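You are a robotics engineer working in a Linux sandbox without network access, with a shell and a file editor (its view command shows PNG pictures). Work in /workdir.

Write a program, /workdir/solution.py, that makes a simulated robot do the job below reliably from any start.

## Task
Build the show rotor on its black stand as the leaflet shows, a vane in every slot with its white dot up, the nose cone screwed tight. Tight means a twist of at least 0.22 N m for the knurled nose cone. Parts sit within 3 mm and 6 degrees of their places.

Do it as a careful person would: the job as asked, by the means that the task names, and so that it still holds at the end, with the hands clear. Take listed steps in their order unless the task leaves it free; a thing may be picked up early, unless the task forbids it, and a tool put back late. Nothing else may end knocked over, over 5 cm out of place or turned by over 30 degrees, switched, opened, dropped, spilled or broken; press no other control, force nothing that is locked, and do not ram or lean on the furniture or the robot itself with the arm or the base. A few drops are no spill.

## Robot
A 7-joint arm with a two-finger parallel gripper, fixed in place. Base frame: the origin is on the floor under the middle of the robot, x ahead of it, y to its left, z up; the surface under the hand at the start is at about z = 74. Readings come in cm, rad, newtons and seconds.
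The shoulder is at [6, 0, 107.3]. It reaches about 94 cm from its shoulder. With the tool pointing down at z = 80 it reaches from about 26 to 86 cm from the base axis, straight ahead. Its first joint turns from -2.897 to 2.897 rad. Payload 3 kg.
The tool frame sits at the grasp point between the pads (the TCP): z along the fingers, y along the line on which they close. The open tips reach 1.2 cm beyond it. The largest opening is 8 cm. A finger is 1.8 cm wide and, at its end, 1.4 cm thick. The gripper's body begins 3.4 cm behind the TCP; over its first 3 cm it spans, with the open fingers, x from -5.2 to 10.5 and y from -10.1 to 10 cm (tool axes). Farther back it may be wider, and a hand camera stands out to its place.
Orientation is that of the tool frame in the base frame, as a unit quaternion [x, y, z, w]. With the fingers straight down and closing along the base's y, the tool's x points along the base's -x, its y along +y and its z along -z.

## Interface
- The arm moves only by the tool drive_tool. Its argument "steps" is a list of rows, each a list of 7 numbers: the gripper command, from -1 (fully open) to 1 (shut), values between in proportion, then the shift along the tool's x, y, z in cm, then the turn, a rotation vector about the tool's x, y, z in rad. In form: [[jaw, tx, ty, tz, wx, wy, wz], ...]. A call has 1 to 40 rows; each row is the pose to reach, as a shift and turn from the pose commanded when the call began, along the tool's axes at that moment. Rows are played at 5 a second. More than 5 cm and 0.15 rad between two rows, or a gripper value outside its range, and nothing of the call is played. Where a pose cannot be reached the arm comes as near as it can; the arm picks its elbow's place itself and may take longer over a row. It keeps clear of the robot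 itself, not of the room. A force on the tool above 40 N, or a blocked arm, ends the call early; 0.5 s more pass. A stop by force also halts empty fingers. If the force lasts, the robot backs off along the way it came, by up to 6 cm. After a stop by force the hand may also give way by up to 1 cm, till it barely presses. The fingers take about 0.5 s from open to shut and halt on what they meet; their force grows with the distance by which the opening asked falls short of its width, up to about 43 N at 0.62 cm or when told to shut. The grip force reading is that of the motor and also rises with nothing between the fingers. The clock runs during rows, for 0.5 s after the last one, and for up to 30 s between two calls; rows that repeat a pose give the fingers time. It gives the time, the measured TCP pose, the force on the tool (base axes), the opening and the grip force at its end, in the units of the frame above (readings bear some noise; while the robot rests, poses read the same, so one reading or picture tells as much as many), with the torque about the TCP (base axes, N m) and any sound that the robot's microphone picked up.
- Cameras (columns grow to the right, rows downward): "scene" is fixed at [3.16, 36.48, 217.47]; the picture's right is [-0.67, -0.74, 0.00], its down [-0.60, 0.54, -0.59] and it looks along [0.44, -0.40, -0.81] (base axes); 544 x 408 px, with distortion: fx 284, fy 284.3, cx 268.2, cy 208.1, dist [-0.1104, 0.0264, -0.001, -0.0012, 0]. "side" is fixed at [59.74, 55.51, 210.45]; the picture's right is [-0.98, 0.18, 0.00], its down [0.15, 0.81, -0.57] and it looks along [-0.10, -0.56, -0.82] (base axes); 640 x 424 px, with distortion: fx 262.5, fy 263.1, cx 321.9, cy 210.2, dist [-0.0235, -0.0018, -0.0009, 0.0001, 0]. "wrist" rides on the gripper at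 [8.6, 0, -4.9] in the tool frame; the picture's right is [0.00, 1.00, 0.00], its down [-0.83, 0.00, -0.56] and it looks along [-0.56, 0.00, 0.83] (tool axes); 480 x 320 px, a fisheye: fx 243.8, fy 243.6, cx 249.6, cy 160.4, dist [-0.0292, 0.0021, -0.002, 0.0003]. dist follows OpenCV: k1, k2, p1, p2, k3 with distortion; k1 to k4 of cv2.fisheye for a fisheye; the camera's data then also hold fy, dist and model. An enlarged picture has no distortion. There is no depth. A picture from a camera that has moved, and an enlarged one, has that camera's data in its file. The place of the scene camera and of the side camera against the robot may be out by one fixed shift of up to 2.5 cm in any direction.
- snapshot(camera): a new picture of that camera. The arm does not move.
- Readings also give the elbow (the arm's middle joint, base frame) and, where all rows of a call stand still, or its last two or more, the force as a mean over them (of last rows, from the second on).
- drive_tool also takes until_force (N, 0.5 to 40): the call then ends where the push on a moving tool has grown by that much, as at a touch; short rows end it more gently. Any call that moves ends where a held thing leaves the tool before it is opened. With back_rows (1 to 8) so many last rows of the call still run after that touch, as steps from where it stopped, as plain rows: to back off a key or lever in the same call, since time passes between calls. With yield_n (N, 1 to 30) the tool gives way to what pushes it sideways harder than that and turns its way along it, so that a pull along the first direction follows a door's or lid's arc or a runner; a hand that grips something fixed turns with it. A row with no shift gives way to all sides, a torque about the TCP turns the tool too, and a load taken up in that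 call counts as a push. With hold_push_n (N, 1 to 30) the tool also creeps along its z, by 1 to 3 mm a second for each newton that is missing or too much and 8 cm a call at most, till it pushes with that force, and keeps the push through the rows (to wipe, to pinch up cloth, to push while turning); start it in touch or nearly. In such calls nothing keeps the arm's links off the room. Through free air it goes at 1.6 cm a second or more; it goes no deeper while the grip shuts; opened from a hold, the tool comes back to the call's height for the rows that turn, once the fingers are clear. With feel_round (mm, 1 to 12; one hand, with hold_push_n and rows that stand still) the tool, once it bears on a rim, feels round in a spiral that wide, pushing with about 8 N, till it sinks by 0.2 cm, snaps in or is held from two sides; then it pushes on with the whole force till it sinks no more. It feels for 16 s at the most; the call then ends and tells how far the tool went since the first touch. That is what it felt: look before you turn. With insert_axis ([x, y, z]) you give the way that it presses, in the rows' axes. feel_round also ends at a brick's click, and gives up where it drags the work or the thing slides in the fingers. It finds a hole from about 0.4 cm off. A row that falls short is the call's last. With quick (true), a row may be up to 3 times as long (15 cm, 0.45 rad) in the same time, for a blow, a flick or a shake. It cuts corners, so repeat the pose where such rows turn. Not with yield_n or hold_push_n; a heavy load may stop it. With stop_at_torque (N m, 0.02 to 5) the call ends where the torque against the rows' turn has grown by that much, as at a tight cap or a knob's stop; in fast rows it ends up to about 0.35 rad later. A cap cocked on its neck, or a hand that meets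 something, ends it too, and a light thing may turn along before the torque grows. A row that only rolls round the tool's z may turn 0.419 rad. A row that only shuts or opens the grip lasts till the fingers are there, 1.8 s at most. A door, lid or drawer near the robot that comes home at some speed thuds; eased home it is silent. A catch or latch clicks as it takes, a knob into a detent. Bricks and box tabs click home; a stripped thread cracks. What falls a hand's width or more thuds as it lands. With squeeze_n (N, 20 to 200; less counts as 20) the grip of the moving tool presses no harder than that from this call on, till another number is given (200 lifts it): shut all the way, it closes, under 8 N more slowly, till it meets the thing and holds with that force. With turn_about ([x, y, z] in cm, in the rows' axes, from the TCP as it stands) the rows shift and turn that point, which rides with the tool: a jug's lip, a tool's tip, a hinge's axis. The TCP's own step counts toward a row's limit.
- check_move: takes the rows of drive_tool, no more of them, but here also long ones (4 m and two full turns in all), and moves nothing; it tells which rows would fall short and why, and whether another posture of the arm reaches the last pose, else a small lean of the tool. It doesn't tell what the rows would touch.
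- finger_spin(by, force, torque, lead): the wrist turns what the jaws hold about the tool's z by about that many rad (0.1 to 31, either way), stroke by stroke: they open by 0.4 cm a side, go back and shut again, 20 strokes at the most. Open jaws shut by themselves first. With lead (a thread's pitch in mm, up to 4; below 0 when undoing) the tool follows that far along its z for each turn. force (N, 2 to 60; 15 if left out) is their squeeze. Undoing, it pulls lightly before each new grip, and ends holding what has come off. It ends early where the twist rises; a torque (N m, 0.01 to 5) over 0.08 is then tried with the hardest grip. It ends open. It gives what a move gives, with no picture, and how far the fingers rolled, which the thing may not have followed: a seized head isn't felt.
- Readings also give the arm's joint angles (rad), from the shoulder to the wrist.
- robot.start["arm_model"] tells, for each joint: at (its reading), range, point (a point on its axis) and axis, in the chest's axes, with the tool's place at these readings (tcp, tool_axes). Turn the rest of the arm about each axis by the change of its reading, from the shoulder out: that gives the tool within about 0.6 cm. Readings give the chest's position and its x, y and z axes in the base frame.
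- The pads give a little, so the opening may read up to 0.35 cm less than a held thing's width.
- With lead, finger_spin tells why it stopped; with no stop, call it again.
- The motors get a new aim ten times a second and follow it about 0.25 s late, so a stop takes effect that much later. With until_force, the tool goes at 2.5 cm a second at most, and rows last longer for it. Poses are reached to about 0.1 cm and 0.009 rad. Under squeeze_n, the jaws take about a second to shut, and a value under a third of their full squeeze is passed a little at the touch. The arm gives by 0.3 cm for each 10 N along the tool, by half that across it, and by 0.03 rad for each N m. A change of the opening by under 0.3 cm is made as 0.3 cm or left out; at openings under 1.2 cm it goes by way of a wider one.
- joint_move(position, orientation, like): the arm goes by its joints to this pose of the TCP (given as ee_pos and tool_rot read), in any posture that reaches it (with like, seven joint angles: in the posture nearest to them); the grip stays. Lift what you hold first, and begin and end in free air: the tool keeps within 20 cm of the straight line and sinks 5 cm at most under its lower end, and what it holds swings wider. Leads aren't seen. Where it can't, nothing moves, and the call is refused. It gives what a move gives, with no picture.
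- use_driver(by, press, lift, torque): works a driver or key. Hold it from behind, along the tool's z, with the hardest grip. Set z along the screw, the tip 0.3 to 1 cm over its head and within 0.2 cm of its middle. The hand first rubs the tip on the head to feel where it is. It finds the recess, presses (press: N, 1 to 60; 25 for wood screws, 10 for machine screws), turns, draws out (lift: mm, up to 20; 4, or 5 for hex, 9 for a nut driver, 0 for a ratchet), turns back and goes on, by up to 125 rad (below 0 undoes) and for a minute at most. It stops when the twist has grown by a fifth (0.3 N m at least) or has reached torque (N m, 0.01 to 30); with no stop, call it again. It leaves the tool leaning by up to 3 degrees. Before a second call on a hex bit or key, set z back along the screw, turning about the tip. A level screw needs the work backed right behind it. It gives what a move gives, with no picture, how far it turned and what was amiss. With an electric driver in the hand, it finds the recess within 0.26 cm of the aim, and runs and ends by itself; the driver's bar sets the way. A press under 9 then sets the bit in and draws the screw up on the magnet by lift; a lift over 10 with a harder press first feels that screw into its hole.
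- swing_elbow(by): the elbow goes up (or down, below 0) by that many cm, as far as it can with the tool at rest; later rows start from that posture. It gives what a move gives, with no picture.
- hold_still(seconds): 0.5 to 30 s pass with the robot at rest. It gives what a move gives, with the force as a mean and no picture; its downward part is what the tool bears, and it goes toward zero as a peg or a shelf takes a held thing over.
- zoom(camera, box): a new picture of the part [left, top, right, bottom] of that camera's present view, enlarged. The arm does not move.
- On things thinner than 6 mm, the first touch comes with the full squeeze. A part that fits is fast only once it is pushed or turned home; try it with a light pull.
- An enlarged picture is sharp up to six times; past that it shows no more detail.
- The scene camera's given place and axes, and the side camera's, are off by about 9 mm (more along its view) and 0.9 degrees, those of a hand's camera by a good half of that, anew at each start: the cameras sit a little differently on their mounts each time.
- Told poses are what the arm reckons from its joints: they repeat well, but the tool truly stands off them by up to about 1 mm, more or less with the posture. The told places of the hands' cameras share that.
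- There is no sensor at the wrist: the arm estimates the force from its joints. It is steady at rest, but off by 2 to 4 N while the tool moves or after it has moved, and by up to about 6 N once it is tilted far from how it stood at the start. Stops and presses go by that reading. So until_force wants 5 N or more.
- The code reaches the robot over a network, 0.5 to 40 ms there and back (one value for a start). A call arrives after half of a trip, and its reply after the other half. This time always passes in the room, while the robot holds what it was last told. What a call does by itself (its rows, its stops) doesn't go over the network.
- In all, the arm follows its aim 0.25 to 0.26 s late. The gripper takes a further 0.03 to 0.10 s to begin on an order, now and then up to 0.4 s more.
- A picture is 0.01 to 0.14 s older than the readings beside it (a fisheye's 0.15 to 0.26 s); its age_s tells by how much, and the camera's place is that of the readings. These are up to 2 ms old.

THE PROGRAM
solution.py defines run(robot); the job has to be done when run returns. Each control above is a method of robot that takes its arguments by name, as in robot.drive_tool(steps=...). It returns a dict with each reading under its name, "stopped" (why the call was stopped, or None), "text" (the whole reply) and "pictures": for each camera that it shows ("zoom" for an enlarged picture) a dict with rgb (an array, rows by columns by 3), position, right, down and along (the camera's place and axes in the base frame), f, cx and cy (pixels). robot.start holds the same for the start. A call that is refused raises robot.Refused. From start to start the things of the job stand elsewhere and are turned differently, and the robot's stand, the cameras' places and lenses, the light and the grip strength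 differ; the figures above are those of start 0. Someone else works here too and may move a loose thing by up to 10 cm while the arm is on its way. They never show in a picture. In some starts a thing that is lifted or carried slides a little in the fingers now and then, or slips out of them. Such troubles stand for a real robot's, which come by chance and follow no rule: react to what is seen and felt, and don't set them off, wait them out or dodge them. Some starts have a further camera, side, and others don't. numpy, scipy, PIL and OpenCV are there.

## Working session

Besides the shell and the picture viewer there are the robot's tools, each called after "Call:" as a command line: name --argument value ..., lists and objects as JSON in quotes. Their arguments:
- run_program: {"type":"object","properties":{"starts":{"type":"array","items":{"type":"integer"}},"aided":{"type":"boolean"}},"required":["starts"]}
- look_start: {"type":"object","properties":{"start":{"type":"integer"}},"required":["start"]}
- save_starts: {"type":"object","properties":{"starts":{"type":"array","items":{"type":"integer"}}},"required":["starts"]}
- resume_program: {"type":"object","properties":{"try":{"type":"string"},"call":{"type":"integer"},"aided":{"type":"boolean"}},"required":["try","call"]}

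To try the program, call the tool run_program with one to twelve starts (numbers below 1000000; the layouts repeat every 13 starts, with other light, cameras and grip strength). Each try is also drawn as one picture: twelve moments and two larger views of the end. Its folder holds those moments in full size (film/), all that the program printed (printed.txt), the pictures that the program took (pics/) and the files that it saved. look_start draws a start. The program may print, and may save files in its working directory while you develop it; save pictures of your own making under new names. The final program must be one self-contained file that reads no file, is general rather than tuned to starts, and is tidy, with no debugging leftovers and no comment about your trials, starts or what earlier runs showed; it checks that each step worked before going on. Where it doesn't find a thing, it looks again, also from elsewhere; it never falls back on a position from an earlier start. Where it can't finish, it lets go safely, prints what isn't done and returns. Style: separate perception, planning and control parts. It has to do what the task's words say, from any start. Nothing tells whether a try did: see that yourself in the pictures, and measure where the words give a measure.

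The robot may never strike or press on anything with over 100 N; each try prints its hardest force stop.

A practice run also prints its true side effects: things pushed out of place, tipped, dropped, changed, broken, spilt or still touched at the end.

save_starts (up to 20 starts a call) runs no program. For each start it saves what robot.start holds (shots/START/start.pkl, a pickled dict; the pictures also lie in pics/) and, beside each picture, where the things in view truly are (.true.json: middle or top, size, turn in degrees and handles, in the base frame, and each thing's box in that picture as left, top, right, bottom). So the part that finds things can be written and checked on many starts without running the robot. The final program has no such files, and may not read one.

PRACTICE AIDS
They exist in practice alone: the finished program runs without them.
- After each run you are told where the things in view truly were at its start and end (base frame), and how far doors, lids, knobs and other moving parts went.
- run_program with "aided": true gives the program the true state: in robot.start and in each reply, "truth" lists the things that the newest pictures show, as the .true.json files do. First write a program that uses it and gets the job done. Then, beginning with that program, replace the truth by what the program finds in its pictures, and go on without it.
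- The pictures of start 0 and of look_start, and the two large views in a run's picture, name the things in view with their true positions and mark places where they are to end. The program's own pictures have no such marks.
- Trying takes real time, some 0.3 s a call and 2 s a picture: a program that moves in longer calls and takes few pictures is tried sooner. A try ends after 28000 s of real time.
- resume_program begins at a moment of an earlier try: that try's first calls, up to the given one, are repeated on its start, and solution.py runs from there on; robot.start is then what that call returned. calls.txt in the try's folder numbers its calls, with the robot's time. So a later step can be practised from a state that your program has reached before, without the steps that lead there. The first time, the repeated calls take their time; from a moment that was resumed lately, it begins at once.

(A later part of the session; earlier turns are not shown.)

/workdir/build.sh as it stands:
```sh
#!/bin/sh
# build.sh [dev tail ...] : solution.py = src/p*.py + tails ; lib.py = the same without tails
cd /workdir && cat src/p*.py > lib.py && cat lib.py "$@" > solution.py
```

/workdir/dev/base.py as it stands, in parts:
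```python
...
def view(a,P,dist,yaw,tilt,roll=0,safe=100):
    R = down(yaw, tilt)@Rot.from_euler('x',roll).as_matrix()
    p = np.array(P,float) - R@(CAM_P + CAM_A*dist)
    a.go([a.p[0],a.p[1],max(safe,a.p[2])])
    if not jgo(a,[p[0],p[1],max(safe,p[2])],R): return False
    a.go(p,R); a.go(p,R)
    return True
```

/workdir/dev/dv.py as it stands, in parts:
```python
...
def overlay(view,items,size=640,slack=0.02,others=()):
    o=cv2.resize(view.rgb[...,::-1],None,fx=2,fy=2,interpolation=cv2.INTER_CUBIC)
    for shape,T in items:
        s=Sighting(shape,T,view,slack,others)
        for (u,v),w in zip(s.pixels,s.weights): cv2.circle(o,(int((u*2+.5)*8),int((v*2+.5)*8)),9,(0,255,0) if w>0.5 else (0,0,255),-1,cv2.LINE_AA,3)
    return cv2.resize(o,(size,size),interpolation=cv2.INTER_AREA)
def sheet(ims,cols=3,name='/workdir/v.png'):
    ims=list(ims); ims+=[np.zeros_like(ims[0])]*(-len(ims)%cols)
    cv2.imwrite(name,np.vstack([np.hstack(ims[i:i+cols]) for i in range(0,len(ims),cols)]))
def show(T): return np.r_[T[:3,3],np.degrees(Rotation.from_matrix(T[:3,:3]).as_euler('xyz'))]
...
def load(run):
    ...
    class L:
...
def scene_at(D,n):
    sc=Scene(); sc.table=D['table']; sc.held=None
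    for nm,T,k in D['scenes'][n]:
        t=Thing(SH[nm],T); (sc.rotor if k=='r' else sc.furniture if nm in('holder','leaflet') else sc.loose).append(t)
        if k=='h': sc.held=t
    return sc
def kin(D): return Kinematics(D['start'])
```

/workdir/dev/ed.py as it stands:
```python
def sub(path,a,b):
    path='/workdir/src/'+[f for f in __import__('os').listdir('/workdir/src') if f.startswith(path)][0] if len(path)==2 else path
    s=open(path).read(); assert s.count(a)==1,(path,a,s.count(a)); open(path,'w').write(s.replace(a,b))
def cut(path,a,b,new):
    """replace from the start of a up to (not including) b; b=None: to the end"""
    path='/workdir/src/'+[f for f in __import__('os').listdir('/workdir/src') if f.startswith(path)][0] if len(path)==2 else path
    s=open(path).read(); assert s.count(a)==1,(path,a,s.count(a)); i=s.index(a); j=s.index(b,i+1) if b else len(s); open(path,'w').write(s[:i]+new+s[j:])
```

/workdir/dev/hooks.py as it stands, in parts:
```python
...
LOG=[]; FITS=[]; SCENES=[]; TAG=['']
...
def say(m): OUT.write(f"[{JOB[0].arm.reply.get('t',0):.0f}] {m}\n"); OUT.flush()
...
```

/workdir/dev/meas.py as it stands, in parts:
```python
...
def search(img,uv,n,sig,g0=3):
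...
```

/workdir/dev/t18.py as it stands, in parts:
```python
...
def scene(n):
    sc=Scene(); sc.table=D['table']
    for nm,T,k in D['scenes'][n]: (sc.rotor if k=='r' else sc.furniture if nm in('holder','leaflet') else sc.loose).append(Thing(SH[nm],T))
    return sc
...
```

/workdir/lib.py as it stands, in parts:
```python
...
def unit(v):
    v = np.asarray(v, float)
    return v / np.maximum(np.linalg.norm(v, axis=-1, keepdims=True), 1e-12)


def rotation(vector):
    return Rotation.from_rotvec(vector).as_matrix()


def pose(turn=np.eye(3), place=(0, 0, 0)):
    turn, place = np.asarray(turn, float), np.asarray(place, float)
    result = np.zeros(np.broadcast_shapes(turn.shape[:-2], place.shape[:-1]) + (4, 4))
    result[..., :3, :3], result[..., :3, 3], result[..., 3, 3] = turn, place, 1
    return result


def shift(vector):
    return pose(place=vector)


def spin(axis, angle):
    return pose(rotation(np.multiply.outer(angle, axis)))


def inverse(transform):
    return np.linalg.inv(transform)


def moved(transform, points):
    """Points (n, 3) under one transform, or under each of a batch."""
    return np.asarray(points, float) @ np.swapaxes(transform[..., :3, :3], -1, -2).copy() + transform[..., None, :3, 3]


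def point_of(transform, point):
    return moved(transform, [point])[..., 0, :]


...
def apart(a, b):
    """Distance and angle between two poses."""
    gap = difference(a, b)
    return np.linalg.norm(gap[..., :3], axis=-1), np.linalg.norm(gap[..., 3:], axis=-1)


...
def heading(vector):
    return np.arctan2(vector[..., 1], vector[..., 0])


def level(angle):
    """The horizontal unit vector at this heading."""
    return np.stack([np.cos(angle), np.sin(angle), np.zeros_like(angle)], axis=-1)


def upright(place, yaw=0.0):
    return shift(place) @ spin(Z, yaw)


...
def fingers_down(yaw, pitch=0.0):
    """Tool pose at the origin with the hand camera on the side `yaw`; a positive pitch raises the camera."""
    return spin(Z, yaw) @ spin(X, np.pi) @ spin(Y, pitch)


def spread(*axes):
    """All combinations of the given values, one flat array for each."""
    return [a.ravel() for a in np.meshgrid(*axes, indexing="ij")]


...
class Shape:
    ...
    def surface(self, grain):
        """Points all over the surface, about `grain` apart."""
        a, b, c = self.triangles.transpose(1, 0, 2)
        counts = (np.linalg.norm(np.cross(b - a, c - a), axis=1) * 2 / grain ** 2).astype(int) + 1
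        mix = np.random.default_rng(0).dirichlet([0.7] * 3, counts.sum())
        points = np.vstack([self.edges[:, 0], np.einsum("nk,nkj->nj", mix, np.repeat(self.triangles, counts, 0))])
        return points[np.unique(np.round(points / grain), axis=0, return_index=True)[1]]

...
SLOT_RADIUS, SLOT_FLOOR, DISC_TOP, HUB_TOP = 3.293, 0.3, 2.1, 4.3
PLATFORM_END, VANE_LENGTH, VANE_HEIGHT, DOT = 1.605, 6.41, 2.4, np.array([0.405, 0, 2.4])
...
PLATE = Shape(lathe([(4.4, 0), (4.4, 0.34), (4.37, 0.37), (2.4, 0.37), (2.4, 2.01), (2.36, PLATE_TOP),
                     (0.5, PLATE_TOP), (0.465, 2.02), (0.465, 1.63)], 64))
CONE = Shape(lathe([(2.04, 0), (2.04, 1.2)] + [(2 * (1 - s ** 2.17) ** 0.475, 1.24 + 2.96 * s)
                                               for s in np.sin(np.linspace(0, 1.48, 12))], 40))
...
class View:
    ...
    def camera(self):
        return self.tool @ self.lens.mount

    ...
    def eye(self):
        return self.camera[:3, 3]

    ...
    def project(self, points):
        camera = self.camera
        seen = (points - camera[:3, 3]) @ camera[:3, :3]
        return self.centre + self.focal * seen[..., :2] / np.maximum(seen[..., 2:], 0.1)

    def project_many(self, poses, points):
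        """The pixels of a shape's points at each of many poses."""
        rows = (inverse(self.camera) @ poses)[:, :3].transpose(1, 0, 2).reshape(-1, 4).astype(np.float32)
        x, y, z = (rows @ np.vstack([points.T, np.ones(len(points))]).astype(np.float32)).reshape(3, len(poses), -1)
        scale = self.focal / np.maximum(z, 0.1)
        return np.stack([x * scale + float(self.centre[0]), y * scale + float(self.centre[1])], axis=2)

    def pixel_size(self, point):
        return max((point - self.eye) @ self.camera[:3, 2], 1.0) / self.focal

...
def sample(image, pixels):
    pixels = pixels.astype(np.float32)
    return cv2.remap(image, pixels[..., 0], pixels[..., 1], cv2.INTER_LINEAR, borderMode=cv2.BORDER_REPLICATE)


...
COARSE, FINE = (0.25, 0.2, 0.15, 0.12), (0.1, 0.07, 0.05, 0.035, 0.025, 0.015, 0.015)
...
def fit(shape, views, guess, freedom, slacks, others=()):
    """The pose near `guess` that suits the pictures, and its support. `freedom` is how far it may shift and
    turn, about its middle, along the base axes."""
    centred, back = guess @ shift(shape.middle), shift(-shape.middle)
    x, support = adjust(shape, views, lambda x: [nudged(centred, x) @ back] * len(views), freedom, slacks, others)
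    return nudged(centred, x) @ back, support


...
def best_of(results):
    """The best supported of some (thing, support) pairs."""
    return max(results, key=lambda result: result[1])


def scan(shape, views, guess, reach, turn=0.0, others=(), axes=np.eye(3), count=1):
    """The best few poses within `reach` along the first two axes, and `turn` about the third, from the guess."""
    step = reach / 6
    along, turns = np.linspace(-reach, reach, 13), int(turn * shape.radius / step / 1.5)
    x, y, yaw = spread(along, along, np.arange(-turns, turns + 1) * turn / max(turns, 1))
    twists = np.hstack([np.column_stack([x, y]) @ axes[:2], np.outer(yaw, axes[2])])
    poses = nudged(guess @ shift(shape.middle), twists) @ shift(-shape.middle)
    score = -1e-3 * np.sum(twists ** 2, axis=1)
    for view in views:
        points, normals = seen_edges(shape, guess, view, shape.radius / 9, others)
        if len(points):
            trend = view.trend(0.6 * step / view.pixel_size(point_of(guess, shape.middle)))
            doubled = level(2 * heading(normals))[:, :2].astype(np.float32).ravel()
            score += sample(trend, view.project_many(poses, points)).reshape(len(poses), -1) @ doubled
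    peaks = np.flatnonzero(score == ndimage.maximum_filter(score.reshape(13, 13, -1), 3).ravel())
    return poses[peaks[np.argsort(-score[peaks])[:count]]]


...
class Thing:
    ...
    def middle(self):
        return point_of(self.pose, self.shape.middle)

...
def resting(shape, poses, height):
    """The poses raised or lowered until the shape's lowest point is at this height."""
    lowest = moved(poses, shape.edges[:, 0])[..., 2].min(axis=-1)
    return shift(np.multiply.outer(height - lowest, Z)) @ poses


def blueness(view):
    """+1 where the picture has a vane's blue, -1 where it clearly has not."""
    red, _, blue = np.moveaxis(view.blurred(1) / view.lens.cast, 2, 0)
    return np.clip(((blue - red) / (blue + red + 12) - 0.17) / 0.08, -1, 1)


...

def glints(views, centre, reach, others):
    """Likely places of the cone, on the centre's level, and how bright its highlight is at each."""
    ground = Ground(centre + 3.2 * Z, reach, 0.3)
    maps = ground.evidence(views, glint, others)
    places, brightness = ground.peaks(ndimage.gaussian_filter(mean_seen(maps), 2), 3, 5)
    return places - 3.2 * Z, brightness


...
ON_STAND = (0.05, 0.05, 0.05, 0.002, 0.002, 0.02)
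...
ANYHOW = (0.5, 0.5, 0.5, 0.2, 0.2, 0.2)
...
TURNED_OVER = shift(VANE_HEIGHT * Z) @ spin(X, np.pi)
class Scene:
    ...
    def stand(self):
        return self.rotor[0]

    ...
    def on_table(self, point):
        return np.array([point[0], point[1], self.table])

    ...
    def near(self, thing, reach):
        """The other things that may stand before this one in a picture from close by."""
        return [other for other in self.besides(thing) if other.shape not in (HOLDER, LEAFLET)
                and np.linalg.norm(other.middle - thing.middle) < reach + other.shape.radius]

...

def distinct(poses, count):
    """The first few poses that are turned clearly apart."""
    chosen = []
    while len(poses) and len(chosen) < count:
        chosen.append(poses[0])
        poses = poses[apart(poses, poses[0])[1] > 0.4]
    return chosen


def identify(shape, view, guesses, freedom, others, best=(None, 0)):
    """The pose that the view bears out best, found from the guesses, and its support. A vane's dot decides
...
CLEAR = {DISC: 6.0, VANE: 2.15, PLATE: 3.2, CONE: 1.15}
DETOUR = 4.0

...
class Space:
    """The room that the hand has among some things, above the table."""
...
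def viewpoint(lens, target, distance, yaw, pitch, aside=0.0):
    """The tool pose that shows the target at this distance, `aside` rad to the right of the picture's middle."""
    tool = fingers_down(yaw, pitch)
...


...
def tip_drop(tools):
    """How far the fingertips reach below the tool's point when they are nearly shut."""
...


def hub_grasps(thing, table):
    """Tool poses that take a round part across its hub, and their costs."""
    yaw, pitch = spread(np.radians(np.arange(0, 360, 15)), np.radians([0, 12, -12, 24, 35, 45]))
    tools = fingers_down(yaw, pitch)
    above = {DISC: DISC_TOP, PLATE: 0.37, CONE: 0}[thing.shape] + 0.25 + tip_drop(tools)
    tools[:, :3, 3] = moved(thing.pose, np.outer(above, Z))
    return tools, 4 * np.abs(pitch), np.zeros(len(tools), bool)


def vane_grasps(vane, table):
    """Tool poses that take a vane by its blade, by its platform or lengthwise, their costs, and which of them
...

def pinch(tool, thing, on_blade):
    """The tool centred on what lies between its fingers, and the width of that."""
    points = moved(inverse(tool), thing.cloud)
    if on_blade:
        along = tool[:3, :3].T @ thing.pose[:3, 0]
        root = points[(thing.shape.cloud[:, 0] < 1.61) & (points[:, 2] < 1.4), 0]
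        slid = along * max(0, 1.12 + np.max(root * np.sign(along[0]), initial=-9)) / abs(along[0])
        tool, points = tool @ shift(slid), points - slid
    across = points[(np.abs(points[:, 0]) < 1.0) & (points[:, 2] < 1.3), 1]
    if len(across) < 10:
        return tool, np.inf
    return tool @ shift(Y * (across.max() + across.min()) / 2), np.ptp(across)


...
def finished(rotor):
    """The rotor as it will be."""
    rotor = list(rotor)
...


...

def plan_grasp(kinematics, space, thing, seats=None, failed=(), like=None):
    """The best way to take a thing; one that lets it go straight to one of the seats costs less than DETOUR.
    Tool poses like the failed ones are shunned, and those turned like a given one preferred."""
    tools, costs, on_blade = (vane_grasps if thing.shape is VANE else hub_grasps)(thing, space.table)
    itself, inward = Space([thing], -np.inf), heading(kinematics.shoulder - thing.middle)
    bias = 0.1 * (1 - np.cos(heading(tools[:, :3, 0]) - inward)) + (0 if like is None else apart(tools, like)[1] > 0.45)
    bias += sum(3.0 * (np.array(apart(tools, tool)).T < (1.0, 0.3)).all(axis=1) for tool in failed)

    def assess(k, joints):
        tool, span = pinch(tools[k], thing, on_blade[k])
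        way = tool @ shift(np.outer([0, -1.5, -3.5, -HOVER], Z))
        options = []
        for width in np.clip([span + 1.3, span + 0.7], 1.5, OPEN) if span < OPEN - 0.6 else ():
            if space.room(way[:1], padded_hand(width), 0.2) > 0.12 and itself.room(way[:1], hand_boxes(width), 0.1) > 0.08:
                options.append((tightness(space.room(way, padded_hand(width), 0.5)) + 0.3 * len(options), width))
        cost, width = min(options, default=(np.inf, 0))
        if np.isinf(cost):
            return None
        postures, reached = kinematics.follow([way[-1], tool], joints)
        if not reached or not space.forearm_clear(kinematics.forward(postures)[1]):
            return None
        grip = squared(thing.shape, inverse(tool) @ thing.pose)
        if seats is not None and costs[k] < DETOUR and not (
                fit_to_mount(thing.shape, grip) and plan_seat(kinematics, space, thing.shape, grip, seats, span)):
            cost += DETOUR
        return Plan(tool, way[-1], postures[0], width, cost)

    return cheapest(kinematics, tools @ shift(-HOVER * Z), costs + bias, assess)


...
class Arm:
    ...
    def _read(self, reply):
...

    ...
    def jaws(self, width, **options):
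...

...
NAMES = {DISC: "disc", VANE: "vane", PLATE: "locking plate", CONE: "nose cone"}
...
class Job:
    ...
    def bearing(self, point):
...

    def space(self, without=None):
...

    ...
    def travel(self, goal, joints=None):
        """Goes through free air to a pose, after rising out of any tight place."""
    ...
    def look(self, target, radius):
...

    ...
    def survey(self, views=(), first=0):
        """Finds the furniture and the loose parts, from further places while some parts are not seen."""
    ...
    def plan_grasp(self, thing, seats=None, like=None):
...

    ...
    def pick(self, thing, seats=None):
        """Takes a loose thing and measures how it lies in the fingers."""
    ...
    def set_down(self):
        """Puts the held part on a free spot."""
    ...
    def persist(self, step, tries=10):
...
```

```bash
cd /workdir && cat > dev/t32.py <<'EOF'
from dv import *
FREE=(0.15,0.15,0.05,0.002,0.002,0.04)
def locate(shape,view,guess,others):
    best=fit(shape,[view],guess,FREE,COARSE[2:]+FINE,others)
    for g in scan(shape,[view],guess,0.45,0.06,others,count=3) if best[1]<0.72 else ():
        best=best_of([best,fit(shape,[view],g,FREE,FINE,others)])
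    return best
for s in map(int,sys.argv[1:]):
    run=f'015_start{s}'; D,L=load(run); out=[]
    for name,nos,guess,found,sup,free in D['fits']:
        if name in('disc','stand') and tuple(free)==ON_STAND:
            n=nos[0]; sc=scene_at(D,n); v=L[n]
            base=sc.rotor[int(name=='disc')]; others=[o for o in sc.rotor if o is not base]+[sc.held]
            R=upright((0,0,0),heading(sc.held.pose[:3,0]))[:3,:3]
            f,su=locate(base.shape,v,base.pose,others)
            p=point_of(inverse(base.pose),sc.held.pose[:3,3]-(0,0,2))
            d=R.T@(point_of(f,p)-point_of(found,p))
            if su<.68 or np.linalg.norm(d[:2])>.04: out.append(f'{n}{NAMES[sc.held.shape][0]}: {sup:.2f}>{su:.2f} ({d[0]:.2f},{d[1]:.2f},{d[2]:.2f})')
    print(s,' | '.join(out))
EOF
cd dev; time (python3 t32.py 20 14 15 16 17 18 > /tmp/a.txt &  python3 t32.py 19 21 22 23 24 25 > /tmp/b.txt; wait); cat /tmp/a.txt /tmp/b.txt
```

```text
20 21d: 0.60>0.45 (-0.00,-0.02,-0.01) | 38v: 0.59>0.68 (0.09,0.03,-0.09) | 45v: 0.51>0.64 (0.13,0.01,-0.15) | 49v: 0.65>0.65 (0.06,0.02,-0.06) | 54v: 0.60>0.67 (0.10,0.03,-0.10) | 74v: 0.57>0.65 (0.09,0.01,-0.08) | 78v: 0.60>0.65 (0.08,0.03,-0.08) | 82v: 0.60>0.66 (0.06,0.00,-0.05) | 97v: 0.71>0.67 (0.01,0.00,-0.01) | 104v: 0.49>0.65 (0.12,-0.01,-0.10) | 108v: 0.52>0.65 (0.11,-0.02,-0.09) | 119v: 0.58>0.65 (0.08,0.00,-0.07) | 161v: 0.61>0.68 (0.03,0.03,-0.02) | 175p: 0.67>0.61 (0.00,-0.01,0.02) | 181c: 0.55>0.67 (0.08,0.01,-0.01)
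14 23d: 0.78>0.47 (0.00,-0.01,0.00) | 36v: 0.56>0.78 (0.08,-0.07,-0.08) | 43v: 0.59>0.84 (0.08,-0.12,-0.06) | 44v: 0.73>0.85 (0.02,-0.08,-0.01) | 48v: 0.58>0.82 (0.08,-0.13,-0.07) | 49v: 0.74>0.85 (0.01,-0.08,-0.00) | 53v: 0.48>0.73 (0.08,-0.06,-0.05) | 54v: 0.73>0.85 (0.00,-0.06,-0.00) | 60v: 0.36>0.83 (0.06,-0.14,-0.03) | 67v: 0.55>0.80 (-0.00,-0.11,0.02) | 74v: 0.61>0.81 (-0.04,-0.08,0.06) | 117p: 0.72>0.42 (0.00,-0.01,0.02) | 123c: 0.67>0.68 (0.00,0.00,-0.00)
15 24d: 0.72>0.50 (-0.00,-0.00,0.00) | 103p: 0.74>0.60 (0.00,0.00,-0.00)
16 18d: 0.65>0.36 (-0.02,0.00,-0.01) | 83v: 0.72>0.68 (0.00,0.00,-0.00) | 103v: 0.70>0.66 (0.01,0.03,-0.02) | 109p: 0.74>0.41 (-0.00,0.01,0.00) | 115c: 0.53>0.60 (-0.00,0.02,0.01)
17 21d: 0.68>0.51 (-0.00,0.00,0.00) | 38v: 0.71>0.68 (-0.00,-0.00,0.00) | 65v: 0.68>0.65 (0.00,0.00,-0.00) | 71v: 0.70>0.68 (0.01,0.01,-0.01)
18 30d: 0.60>0.46 (-0.06,0.02,0.01) | 34d: 0.61>0.46 (-0.06,0.02,0.01) | 133p: 0.72>0.45 (-0.00,0.01,-0.00) | 139c: 0.67>0.67 (-0.01,-0.00,0.01)
19 15d: 0.61>0.37 (0.02,-0.01,-0.01) | 22v: 0.72>0.68 (0.00,-0.00,-0.00) | 42v: 0.47>0.65 (0.04,-0.12,-0.01) | 43v: 0.59>0.71 (0.00,-0.07,-0.01) | 49v: 0.44>0.75 (0.02,-0.11,0.01) | 59v: 0.52>0.75 (-0.06,-0.09,0.08) | 67v: 0.46>0.67 (-0.07,-0.09,0.05) | 90v: 0.65>0.68 (0.01,0.03,-0.02) | 97p: 0.38>0.36 (-0.07,-0.12,-0.02) | 111c: 0.40>0.54 (-0.06,-0.03,0.05)
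21 18d: 0.63>0.44 (-0.01,0.03,0.03) | 24v: 0.20>0.84 (0.13,-0.18,-0.07) | 30v: 0.34>0.81 (0.03,-0.12,0.04) | 36v: 0.34>0.79 (0.02,-0.10,0.01) | 40v: 0.31>0.79 (-0.02,-0.11,-0.01) | 44v: 0.28>0.80 (0.01,-0.11,-0.03) | 58v: 0.41>0.77 (-0.05,-0.00,0.05) | 65v: 0.49>0.76 (-0.06,0.01,0.08) | 74v: 0.66>0.78 (-0.01,0.09,0.00) | 82v: 0.66>0.82 (-0.00,0.07,-0.00) | 89v: 0.57>0.74 (0.07,0.04,-0.09) | 96v: 0.45>0.79 (0.05,0.01,-0.02) | 103p: 0.50>0.41 (-0.00,-0.00,-0.03) | 115c: 0.47>0.47 (0.04,-0.25,-0.02)
22 24d: 0.69>0.52 (0.08,0.05,0.03) | 67v: 0.67>0.77 (-0.00,0.09,0.00) | 94v: 0.74>0.64 (-0.00,-0.07,0.00) | 100p: 0.68>0.44 (-0.01,0.00,0.00) | 106c: 0.51>0.54 (0.01,-0.02,0.00)
23 38d: 0.70>0.52 (0.00,-0.00,-0.00) | 180v: 0.70>0.61 (-0.01,-0.06,0.01) | 184v: 0.73>0.63 (-0.01,-0.01,0.01) | 196p: 0.71>0.40 (-0.00,-0.01,0.00) | 207c: 0.61>0.63 (-0.00,0.04,0.00)
24 15d: 0.73>0.51 (-0.00,-0.01,0.01) | 99v: 0.76>0.68 (-0.01,-0.01,0.01) | 105p: 0.71>0.41 (-0.01,-0.00,0.01) | 111c: 0.64>0.63 (-0.00,0.00,0.00)
25 34d: 0.79>0.52 (0.00,0.00,0.00) | 137p: 0.71>0.44 (-0.01,-0.00,0.01)
real	1m15.742s
user	2m21.982s
sys	0m2.607s
```

```bash
cd /workdir && PYTHONPATH=dev python3 - <<'EOF'
from ed import *
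sub('p4','''def glints(views''','''class Stain:
    """A vane's colour round a place in one picture, on a coarse grid, with the depth of what may hide it."""
    SIZE, CELL = 56, 0.22

    def __init__(self, view, place, others):
        self.view, self.step = view, self.CELL / view.pixel_size(place)
        self.corner = view.project(place) - self.step * self.SIZE / 2
        pixels = self.corner + self.step * (0.5 + np.stack(np.indices([self.SIZE] * 2), axis=2))
        self.depth = sample(np.minimum(view.hand_depth, 999).astype(np.float32), pixels / 4 - 0.5)
        colour = sample(cv2.GaussianBlur(blueness(view), (0, 0), 0.3 * self.step), pixels)
        colour[np.any((pixels < 0) | (pixels > view.size), axis=2)] = 0
        for other in others:
            cells, depths = self.cells(other.pose[None], other.shape.surface(0.15))
            np.minimum.at(self.depth.ravel(), cells, depths + 0.3)
            covered = np.bincount(cells.ravel(), minlength=colour.size).reshape(colour.shape) > 0
            colour[ndimage.binary_dilation(covered) & (colour > 0) & (other.shape is not STAND)] *= other.shape is not VANE
        self.colour = np.pad(colour[1:-1, 1:-1], 1).ravel()

    def cells(self, poses, points):
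        """For each pose, the cells that its points fall in, and their depths."""
        pixels, depths = self.view.project_many(poses, points)
        i, j = np.clip((pixels - self.corner.astype(np.float32)) / self.step, 0, self.SIZE - 1).astype(int).transpose(2, 0, 1)
        return i * self.SIZE + j, depths

    def cover(self, poses):
        """How much of the colour a vane covers at each pose, less what it covers of other colours."""
        cells, depths = self.cells(poses, VANE.surface(0.25))
        masks = np.zeros((len(poses), self.colour.size), np.float32)
        masks[np.arange(len(poses))[:, None], cells * (depths < self.depth.ravel()[cells])] = 1
        return masks @ self.colour


def tumble(views, place, others):
    """Poses, turned in any way, in which a vane near the place best explains the blue in the views."""
    stains, random = [Stain(view, place, others) for view in views], np.random.default_rng(0)

    def cover(poses):
        return sum(stain.cover(poses @ shift(-VANE.middle)) for stain in stains)

    poses = pose(Rotation.random(4000, random).as_matrix(), place + random.normal(size=(4000, 3)) * 0.8)
    for size, count in zip(np.geomspace(0.6, 0.08, 14), np.geomspace(150, 24, 14).astype(int)):
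        poses = np.repeat(np.array(distinct(poses[np.argsort(-cover(poses))], count, size)), 1200 // count, axis=0)
        shakes = random.normal(size=(len(poses), 6)) * size * [1, 1, 1, 0.35, 0.35, 0.35]
        shakes[::1200 // count] = 0
        poses = pose(rotation(shakes[:, 3:]) @ poses[:, :3, :3], poses[:, :3, 3] + shakes[:, :3])
    return np.array(distinct(poses[np.argsort(-cover(poses))], 6)) @ shift(-VANE.middle)


def glints(views''')
sub('p4','''def distinct(poses, count):
    """The first few poses that are turned clearly apart."""
    chosen = []
    while len(poses) and len(chosen) < count:
        chosen.append(poses[0])
        poses = poses[apart(poses, poses[0])[1] > 0.4]
    return chosen''','''def distinct(poses, count, angle=0.4):
    """The first few poses that are turned clearly apart."""
    chosen = []
    while len(poses) and len(chosen) < count:
        chosen.append(poses[0])
        poses = poses[np.sum(poses[:, :3, :3] * poses[0, :3, :3], axis=(1, 2)) < 1 + 2 * np.cos(angle)]
    return chosen''')
sub('p3','''"""The pixels of a shape's points at each of many poses."""''','''"""The pixels of a shape's points at each of many poses, and their depths."""''')
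sub('p3','''y * scale + float(self.centre[1])], axis=2)''','''y * scale + float(self.centre[1])], axis=2), z''')
sub('p3','view.project_many(poses, points))','view.project_many(poses, points)[0])')
sub('p4','count, size)), 1200','count, max(size, 0.25))), 1200')
EOF
./build.sh; cat > dev/t33.py <<'EOF'
from dv import *
ims=[]
for run,ns in [('015_start23',[109,115,125,126,127]),('015_start25',[73,76,82]),('015_start18',[69,70]),('015_start16',[42,21])]:
    D,L=load(run)
    for n in ns:
        v=L[n]; sc=scene_at(D,n); ray=v.camera[:3,2]
        t=sc.held or min([t for t in sc.loose if t.shape is VANE],key=lambda t:np.linalg.norm(np.cross(t.middle-v.eye,ray)))
        place=t.middle if not sc.held else point_of(v.tool,(0,0,.5)); others=sc.near(Thing(VANE,shift(place-VANE.middle)),8); others=[o for o in others if o is not t]
        t0=time.time(); G=tumble([v],place,others); t1=time.time()
        R=[fit(VANE,[v],g,ANYHOW,COARSE+FINE,others) for g in G]; f,su=best_of(R)
        print(run,n,np.round([r[1] for r in R],2),show(f).round(1),'%.1f %.1f'%(t1-t0,time.time()-t1))
        ims.append(overlay(v,[(VANE,f)],380))
sheet(ims,4)
EOF
cd dev && python3 t33.py
```

```text
015_start23 109 [0.43 0.68 0.48 0.36 0.37 0.32] [  72.    44.4   76.8  -89.1   16.1 -154.7] 1.7 0.3
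015_start23 115 [0.43 0.51 0.3  0.32 0.31 0.41] [  72.7   42.6   76.8   91.4   15.3 -154.5] 0.9 0.3
015_start23 125 [0.25 0.21 0.2  0.31 0.21 0.24] [ 67.1  43.7  83.  141.6 -45.7  -4. ] 1.4 0.3
015_start23 126 [0.23 0.22 0.3  0.26 0.2  0.24] [ 68.   44.7  81.5 -10.1 -10.4 -55.9] 0.9 0.3
015_start23 127 [0.74 0.27 0.24 0.26 0.21 0.22] [  30.8   47.5   80.7  -26.1   34.1 -124.2] 1.4 0.2
015_start25 73 [0.75 0.41 0.61 0.49 0.73 0.46] [53.  10.2 81.7 89.6  4.4  2.2] 1.1 0.2
015_start25 76 [0.43 0.3  0.36 0.34 0.36 0.32] [ 42.1  15.1  77.8 -27.4  -0.3  61.9] 1.4 0.2
015_start25 82 [0.62 0.45 0.35 0.35 0.31 0.27] [ 39.7  16.3  76.5 180.    0.8  56.1] 1.0 0.4
015_start18 69 [0.56 0.77 0.5  0.38 0.4  0.41] [  74.5   -9.4   74.6   90.1  -19.  -176. ] 1.7 0.3
015_start18 70 [0.57 0.56 0.55 0.39 0.34 0.44] [  74.4   -7.    81.   -86.5  -25.8 -177.2] 0.9 0.2
015_start16 42 [0.49 0.52 0.69 0.35 0.39 0.65] [ 54.   17.2  82.2  -6.9 -18.9 162.6] 1.5 0.5
015_start16 21 [0.64 0.27 0.35 0.75 0.32 0.33] [ 59.5  29.4  74.1   0.2   0.9 156.1] 1.2 0.4
```

View /workdir/v.png

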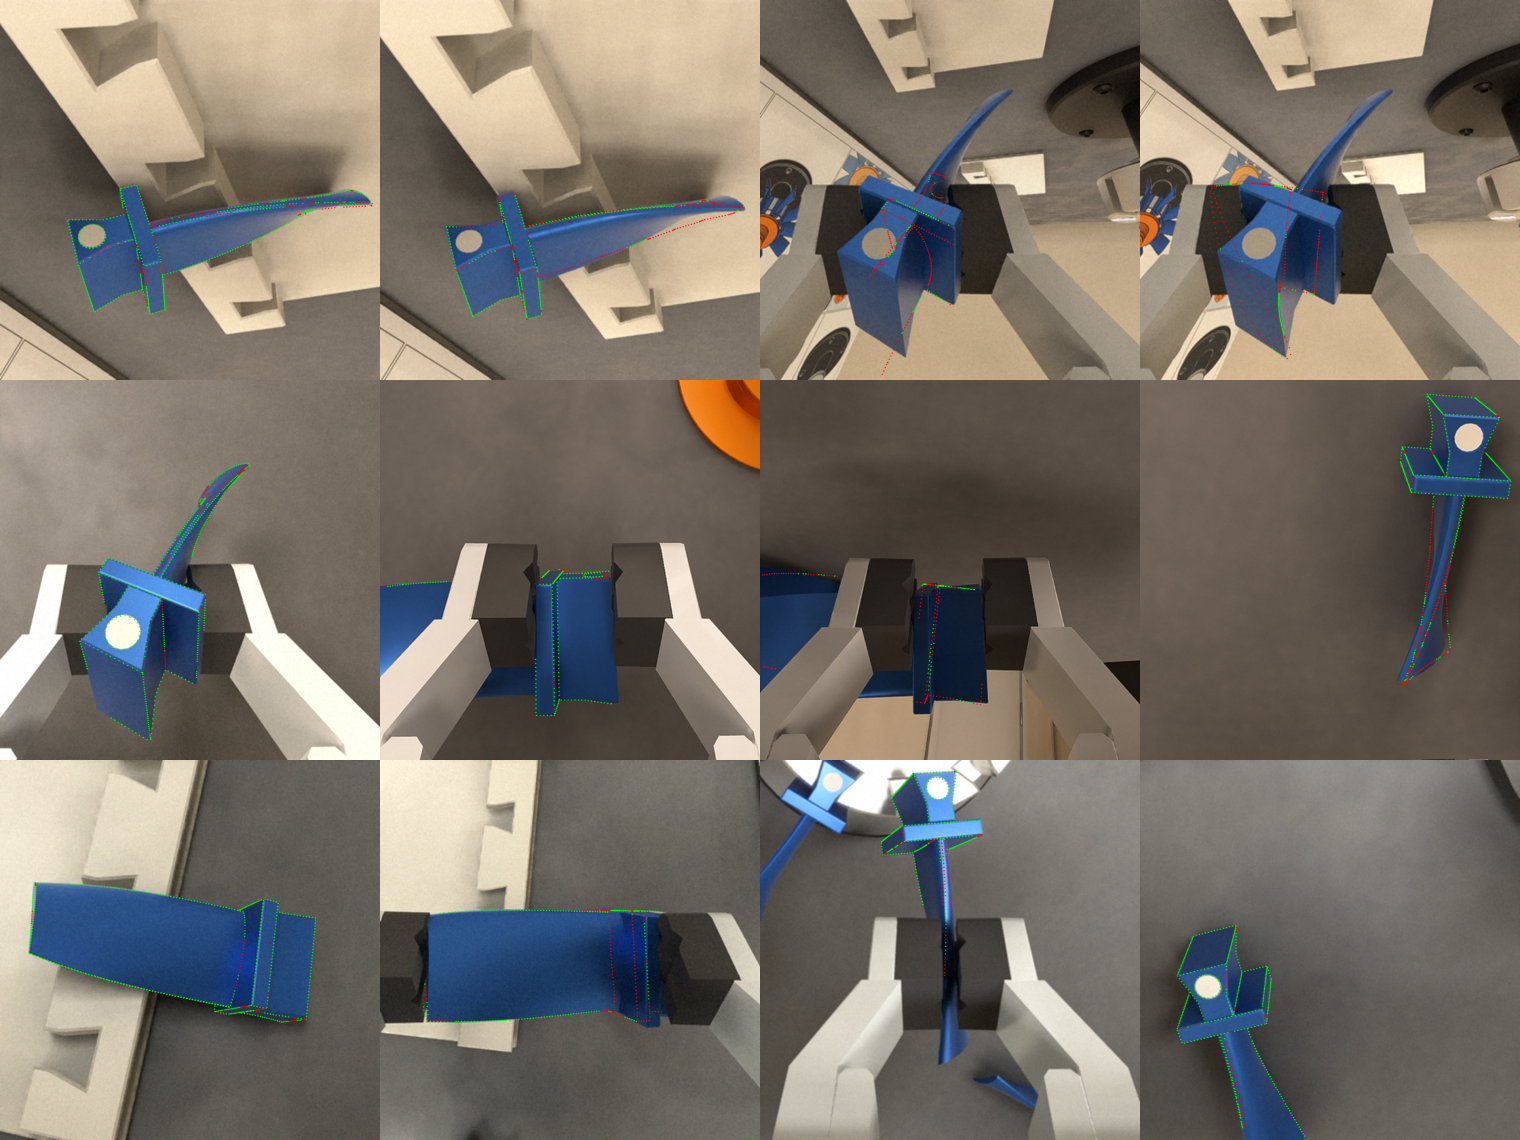

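```bash
cd /workdir && PYTHONPATH=dev python3 - <<'EOF'
from ed import *
sub('p4','''    return np.array(distinct(poses[np.argsort(-cover(poses))], 6)) @ shift(-VANE.middle)
''','''    for found in distinct(poses[np.argsort(-cover(poses))], 6):
        yield from found @ shift(-VANE.middle) @ np.array([np.eye(4), TURNED_OVER])
''')
EOF
./build.sh; cat > dev/t34.py <<'EOF'
from dv import *
import re
bad=tot=0
for s in map(int,sys.argv[1:]):
    run=f'015_start{s}'; D,L=load(run)
    for l in open(f'/workdir/runs/{run}/dev.txt'):
        m=re.search(r'#(\d+) inspect vane True (.*) sup (.*)',l)
        if not m: continue
        n=int(m.group(1)); x=list(map(float,m.group(2).split())); T=pose(Rotation.from_euler('xyz',x[3:],degrees=True).as_matrix(),x[:3])
        v=L[n]; sc=scene_at(D,n); t=min([t for t in sc.loose if t.shape is VANE],key=lambda t:np.linalg.norm(t.middle-point_of(T,VANE.middle)))
        others=sc.near(t,8)
        f,su=identify(VANE,v,tumble([v],t.middle,others),ANYHOW,others); d=apart(f@shift(VANE.middle),T@shift(VANE.middle)); tot+=1
        if d[0]>.25 or d[1]>.1: bad+=1; print(s,n,m.group(3),'%.2f'%su,np.round(d,2),show(f).round(1),x)
print(bad,tot)
EOF
cd dev; time (python3 t34.py 20 14 15 16 17 18 > /tmp/a.txt &  python3 t34.py 19 21 22 23 24 25 > /tmp/b.txt; wait); cat /tmp/a.txt /tmp/b.txt
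```

```text
14 91 0.66>0.69(2) 0.68 [1.26 0.12] [ 29.7  81.6  72.5   1.5  -5.6 -60.4] [29.37, 81.94, 74.1, 1.0, 1.2, -59.9]
15 74 0.76 0.70 [0.65 0.09] [  76.3   50.4   73.1    1.4   -3.5 -108.3] [76.36, 50.66, 74.04, 0.6, 1.8, -108.3]
16 39 0.75 0.53 [0.82 0.12] [ 68.2  28.1  73.3   0.5  -4.9 129.9] [68.69, 27.99, 74.43, -0.0, 1.6, 131.7]
17 68 0.56>0.67(13) 0.66 [1.54 0.12] [  75.6    3.2   72.     0.6   -6.1 -136.8] [75.89, 3.66, 73.88, 0.2, 0.6, -136.3]
17 74 0.66>0.66(19) 0.32 [2.45 0.07] [ 62.1  -7.3  72.4 -26.3   6.6 101. ] [61.96, -7.86, 74.55, -23.6, 3.7, 99.9]
18 50 0.71 0.73 [0.29 0.01] [74.3  7.5 73.8 -0.   1.7 99.8] [74.33, 7.53, 74.03, 0.4, 1.4, 99.7]
18 69 0.57>0.60(19) 0.77 [0.14 3.11] [  74.5   -9.4   74.6   90.1  -19.  -176. ] [74.34, -6.95, 74.57, -92.0, -17.9, -174.6]
18 76 0.70 0.67 [0.09 3.14] [39.2 30.2 75.1 90.1  3.3 26.5] [40.37, 28.05, 75.13, -89.9, 4.1, 27.9]
8 99
19 39 0.60>0.61(13) 0.59 [2.55 0.18] [  56.1   29.9   71.2    4.9   -6.3 -172. ] [57.06, 30.52, 74.05, -1.4, 1.8, -170.2]
19 53 0.74 0.64 [0.91 0.19] [  36.9    7.8   73.9    1.4   12.1 -178.2] [36.38, 7.8, 74.07, 0.5, 1.3, -178.6]
25 110 0.66>0.70(11) 0.72 [0.76 0.11] [ 53.   21.5  73.    1.6  -4.9 -75.7] [52.82, 21.77, 74.07, 0.4, 1.5, -75.2]
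3 99
real	2m16.713s
user	3m20.954s
sys	1m0.023s
```

```bash
cd /workdir && PYTHONPATH=dev python3 - <<'EOF'
from ed import *
sub('p5','''def pinch(tool''','''def any_grasps(thing, table):
    """Tool poses that get some hold on a thing, however it lies; as for vane_grasps."""
    yaw, pitch, roll = spread(np.radians(np.arange(0, 360, 12)), np.radians([0, 15, -15, -28, 30, 45, 58]), np.radians([0, 16, -16]))
    turns = fingers_down(yaw, pitch) @ spin(X, roll)
    skew = np.arcsin(np.abs(np.clip(turns[:, :3, 1] @ thing.pose[:3, 0 if thing.shape is VANE else 2], -1, 1)))
    if thing.shape is VANE:
        holds = [((along, 0, VANE_HEIGHT / 2), skew, 0.8) for along in (0.6, 1.4, 2.75, 4.0, 5.6)]
        holds.append((VANE.middle, np.pi / 2 - skew, 0.3))
    else:
        holds = [(Z * (HUB_FOOT[thing.shape] + 1.2), skew, 0.2)]
    tools, costs = [], []
    for point, off, allowed in holds:
        for back in (0, 0.7):
            held = shift(point_of(thing.pose, point)) @ turns @ shift(-back * Z)
            held[:, 2, 3] = np.maximum(held[:, 2, 3], table + 0.2 + tip_drop(held))
            tools.append(held[off < allowed])
            costs.append((3 * DETOUR + 3 * off / allowed + np.abs(pitch) + 3 * np.abs(roll) + back)[off < allowed])
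    return np.concatenate(tools), np.concatenate(costs), np.zeros(sum(map(len, costs)), bool)


def pinch(tool''')
sub('p5','''above = {DISC: DISC_TOP, PLATE: 0.37, CONE: 0}[thing.shape] + 0.25''','''above = HUB_FOOT[thing.shape] + 0.25''')
sub('p5','''DETOUR = 4.0''','''HUB_FOOT = {DISC: DISC_TOP, PLATE: 0.37, CONE: 0}
DETOUR = 4.0''')
sub('p5','''def plan_grasp(kinematics, space, thing, seats=None, failed=(), like=None):''','''def plan_grasp(kinematics, space, thing, seats=None, failed=(), like=None, grasps=None):''')
sub('p5','''(vane_grasps if thing.shape is VANE else hub_grasps)(thing, space.table)''','''(grasps or (vane_grasps if thing.shape is VANE else hub_grasps))(thing, space.table)''')
EOF
./build.sh; cat > dev/t35.py <<'EOF'
from dv import *
import collections
rng=np.random.default_rng(int(sys.argv[1])); N=collections.Counter(); T0=time.time()
for L_ in range(1,13):
    D,L=load(f'015_start{L_+13}'); K=kin(D); sc=scene_at(D,60); sc.rotor=finished(sc.rotor[:2])[:11]; sc.loose=[t for t in sc.loose if t.shape is not VANE]
    for k in range(5):
        while True:
            r=rng.uniform(7,12.5); T=resting(VANE,upright(sc.stand.middle+r*level(rng.uniform(0,7)),rng.uniform(0,7))@spin(X,np.radians(rng.choice([0,90,-90,90,-90,180])))@shift(-VANE.middle),sc.table)
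            if cKDTree(np.vstack([o.cloud for o in sc.things])).query(moved(T,VANE.cloud))[0].min()>0.15: break
        t=Thing(VANE,T); sp=Space(sc.things,sc.table); t0=time.time()
        p=plan_grasp(K,sp,t); res='first'
        if not p: p=plan_grasp(K,sp,t,grasps=any_grasps); res='any' if p else 'none'
        if not p:
            rot=sorted(sc.rotor[2:],key=lambda v:np.linalg.norm(v.middle-t.middle))
            for m in (1,2,3,4):
                sp=Space([o for o in sc.things if o not in rot[:m]],sc.table)
                p=plan_grasp(K,sp,t) or plan_grasp(K,sp,t,grasps=any_grasps)
                if p: res=f'remove{m}'; break
        N[res]+=1
        if res!='first': print(L_,'r %.1f'%r,'side %.0f'%np.degrees((heading(t.middle-sc.stand.middle)-heading(sc.stand.middle)+np.pi)%(2*np.pi)-np.pi),'radial %.2f'%abs(unit(t.middle-sc.stand.middle)@T[:3,0]),res,p and '%.1f'%p.cost,'%.0fs'%(time.time()-t0),flush=True)
print(N)
EOF
cd dev; time (python3 t35.py 1 > /tmp/a.txt &  python3 t35.py 2 > /tmp/b.txt; wait); cat /tmp/a.txt; tail -1 /tmp/b.txt
```

```text
1 r 9.8 side -20 radial 0.74 remove1 14.3 13s
2 r 11.7 side -30 radial 0.93 any 13.1 2s
5 r 8.1 side 21 radial 0.03 remove1 4.2 11s
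5 r 10.5 side 137 radial 0.93 any 12.9 2s
6 r 8.6 side -75 radial 0.49 any 16.1 10s
6 r 10.3 side -52 radial 0.31 any 15.1 6s
7 r 10.3 side 2 radial 0.58 any 20.5 11s
7 r 12.2 side 26 radial 0.74 any 13.0 2s
8 r 8.5 side 111 radial 0.21 any 17.1 10s
8 r 7.5 side 21 radial 0.09 remove1 9.0 10s
10 r 10.4 side 59 radial 0.46 any 15.2 6s
10 r 11.1 side 9 radial 0.04 any 15.6 6s
12 r 9.1 side 14 radial 0.54 remove1 13.0 11s
12 r 8.8 side -165 radial 0.50 any 17.4 11s
Counter({'first': 46, 'any': 10, 'remove1': 4})
Counter({'first': 41, 'remove1': 9, 'any': 8, 'remove2': 2})
real	3m53.157s
user	6m17.856s
sys	0m7.065s
```

```bash
cd /workdir && cat > dev/x_drop.py <<'EOF'

import os
RNG=[None]
def truth_of(r,name): return [t for t in r.get('truth',[]) if name in t['name']]
def fling(job,target,height):
    """drops the held part near the target while moving"""
    arm=job.arm; rng=RNG[0]; d=unit((target-job.held.middle)*(1,1,0))
    for turn in (0,.7,-.7,1.5,-1.5,2.3,-2.3):
        goal=spin(Z,turn)@pose(arm.aim[:3,:3]); part=point_of(goal@job.grip,job.held.shape.middle)
        goal=shift(job.scene.on_table(target)+height*Z-9*d-part)@goal
        try: job.travel(goal); break
        except Setback as e:
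            if 'left the tool' in str(e): raise
    else: return False
    v=arm.aim[:3,:3].T@d*rng.uniform(3,4.9); j=1-2*min(8,arm.width+1.5)/8
    arm._read(arm.robot.drive_tool(steps=[[1 if k<2 else j,*(v*min(k,3)),0,0,0] for k in range(1,6)])); arm.aim=arm.tool; arm.jaw=j; job.held=None
    say(f'FLUNG at {target[:2].round(1)} r {np.linalg.norm((target-job.scene.stand.middle)[:2]):.1f} h {height:.1f}'); return True
EOF
cat > dev/x_round.py <<'EOF'

def run(robot):
    job=Job(robot); rng=RNG[0]=np.random.default_rng(int(abs(robot.start['pictures']['wrist']['f'])*1000)); TR=[]
    try:
        job.persist(job.get_bearings,3)
        for shape,name in ((CONE,'cone'),(PLATE,'plate'),(DISC,'disc')):
            for k in range(3):
                try:
                    thing=next((t for t in job.scene.loose if t.shape is shape),None)
                    if thing is None: break
                    job.pick(thing); st=job.scene.stand.middle; a=thing.middle
                    for _ in range(50):
                        target=st+rng.uniform(9,24)*level(rng.uniform(0,7))
                        if 35<np.linalg.norm(target[:2])<72: break
                    if not fling(job,target,rng.uniform(9,16)): job.set_down(); continue
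                except Setback: job.held=None
                job.arm.jaws(2); n0=len(LOG); job.survey()
                r=robot.snapshot(camera='scene'); t=truth_of(r,name); t=t[0] if t else None
                found=next((x for x in job.scene.loose if x.shape is shape),None)
                print(name,k,'aim',target[:2].round(),t and (t['centre'],t['tilt'],t['yaw']),'found',found and found.middle.round(1)); n1=len(LOG)
                if t and t['tilt']>3:
                    for turn,pitch in ((0,0.),(1.3,.2),(-1.3,0)):
                        with suppress(Setback):
                            c=np.array(t['centre']); job.travel(viewpoint(job.lens,c,19,job.bearing(c)+np.pi+turn,pitch)); job.look(c+rng.normal(size=3)*.4,shape.radius+.8)
                    TR.append((name,t,n0,n1,len(LOG))); break
    finally:
        pickle.dump(dict(log=LOG,fits=FITS,scenes=SCENES,mount=job.lens.mount,cast=job.lens.cast,table=job.scene.table,start={k:v for k,v in robot.start.items() if k!='pictures'},truth=TR),open('log.pkl','wb'))
EOF
./build.sh dev/hooks.py dev/x_drop.py dev/x_round.py
```

```text
(no output)
```

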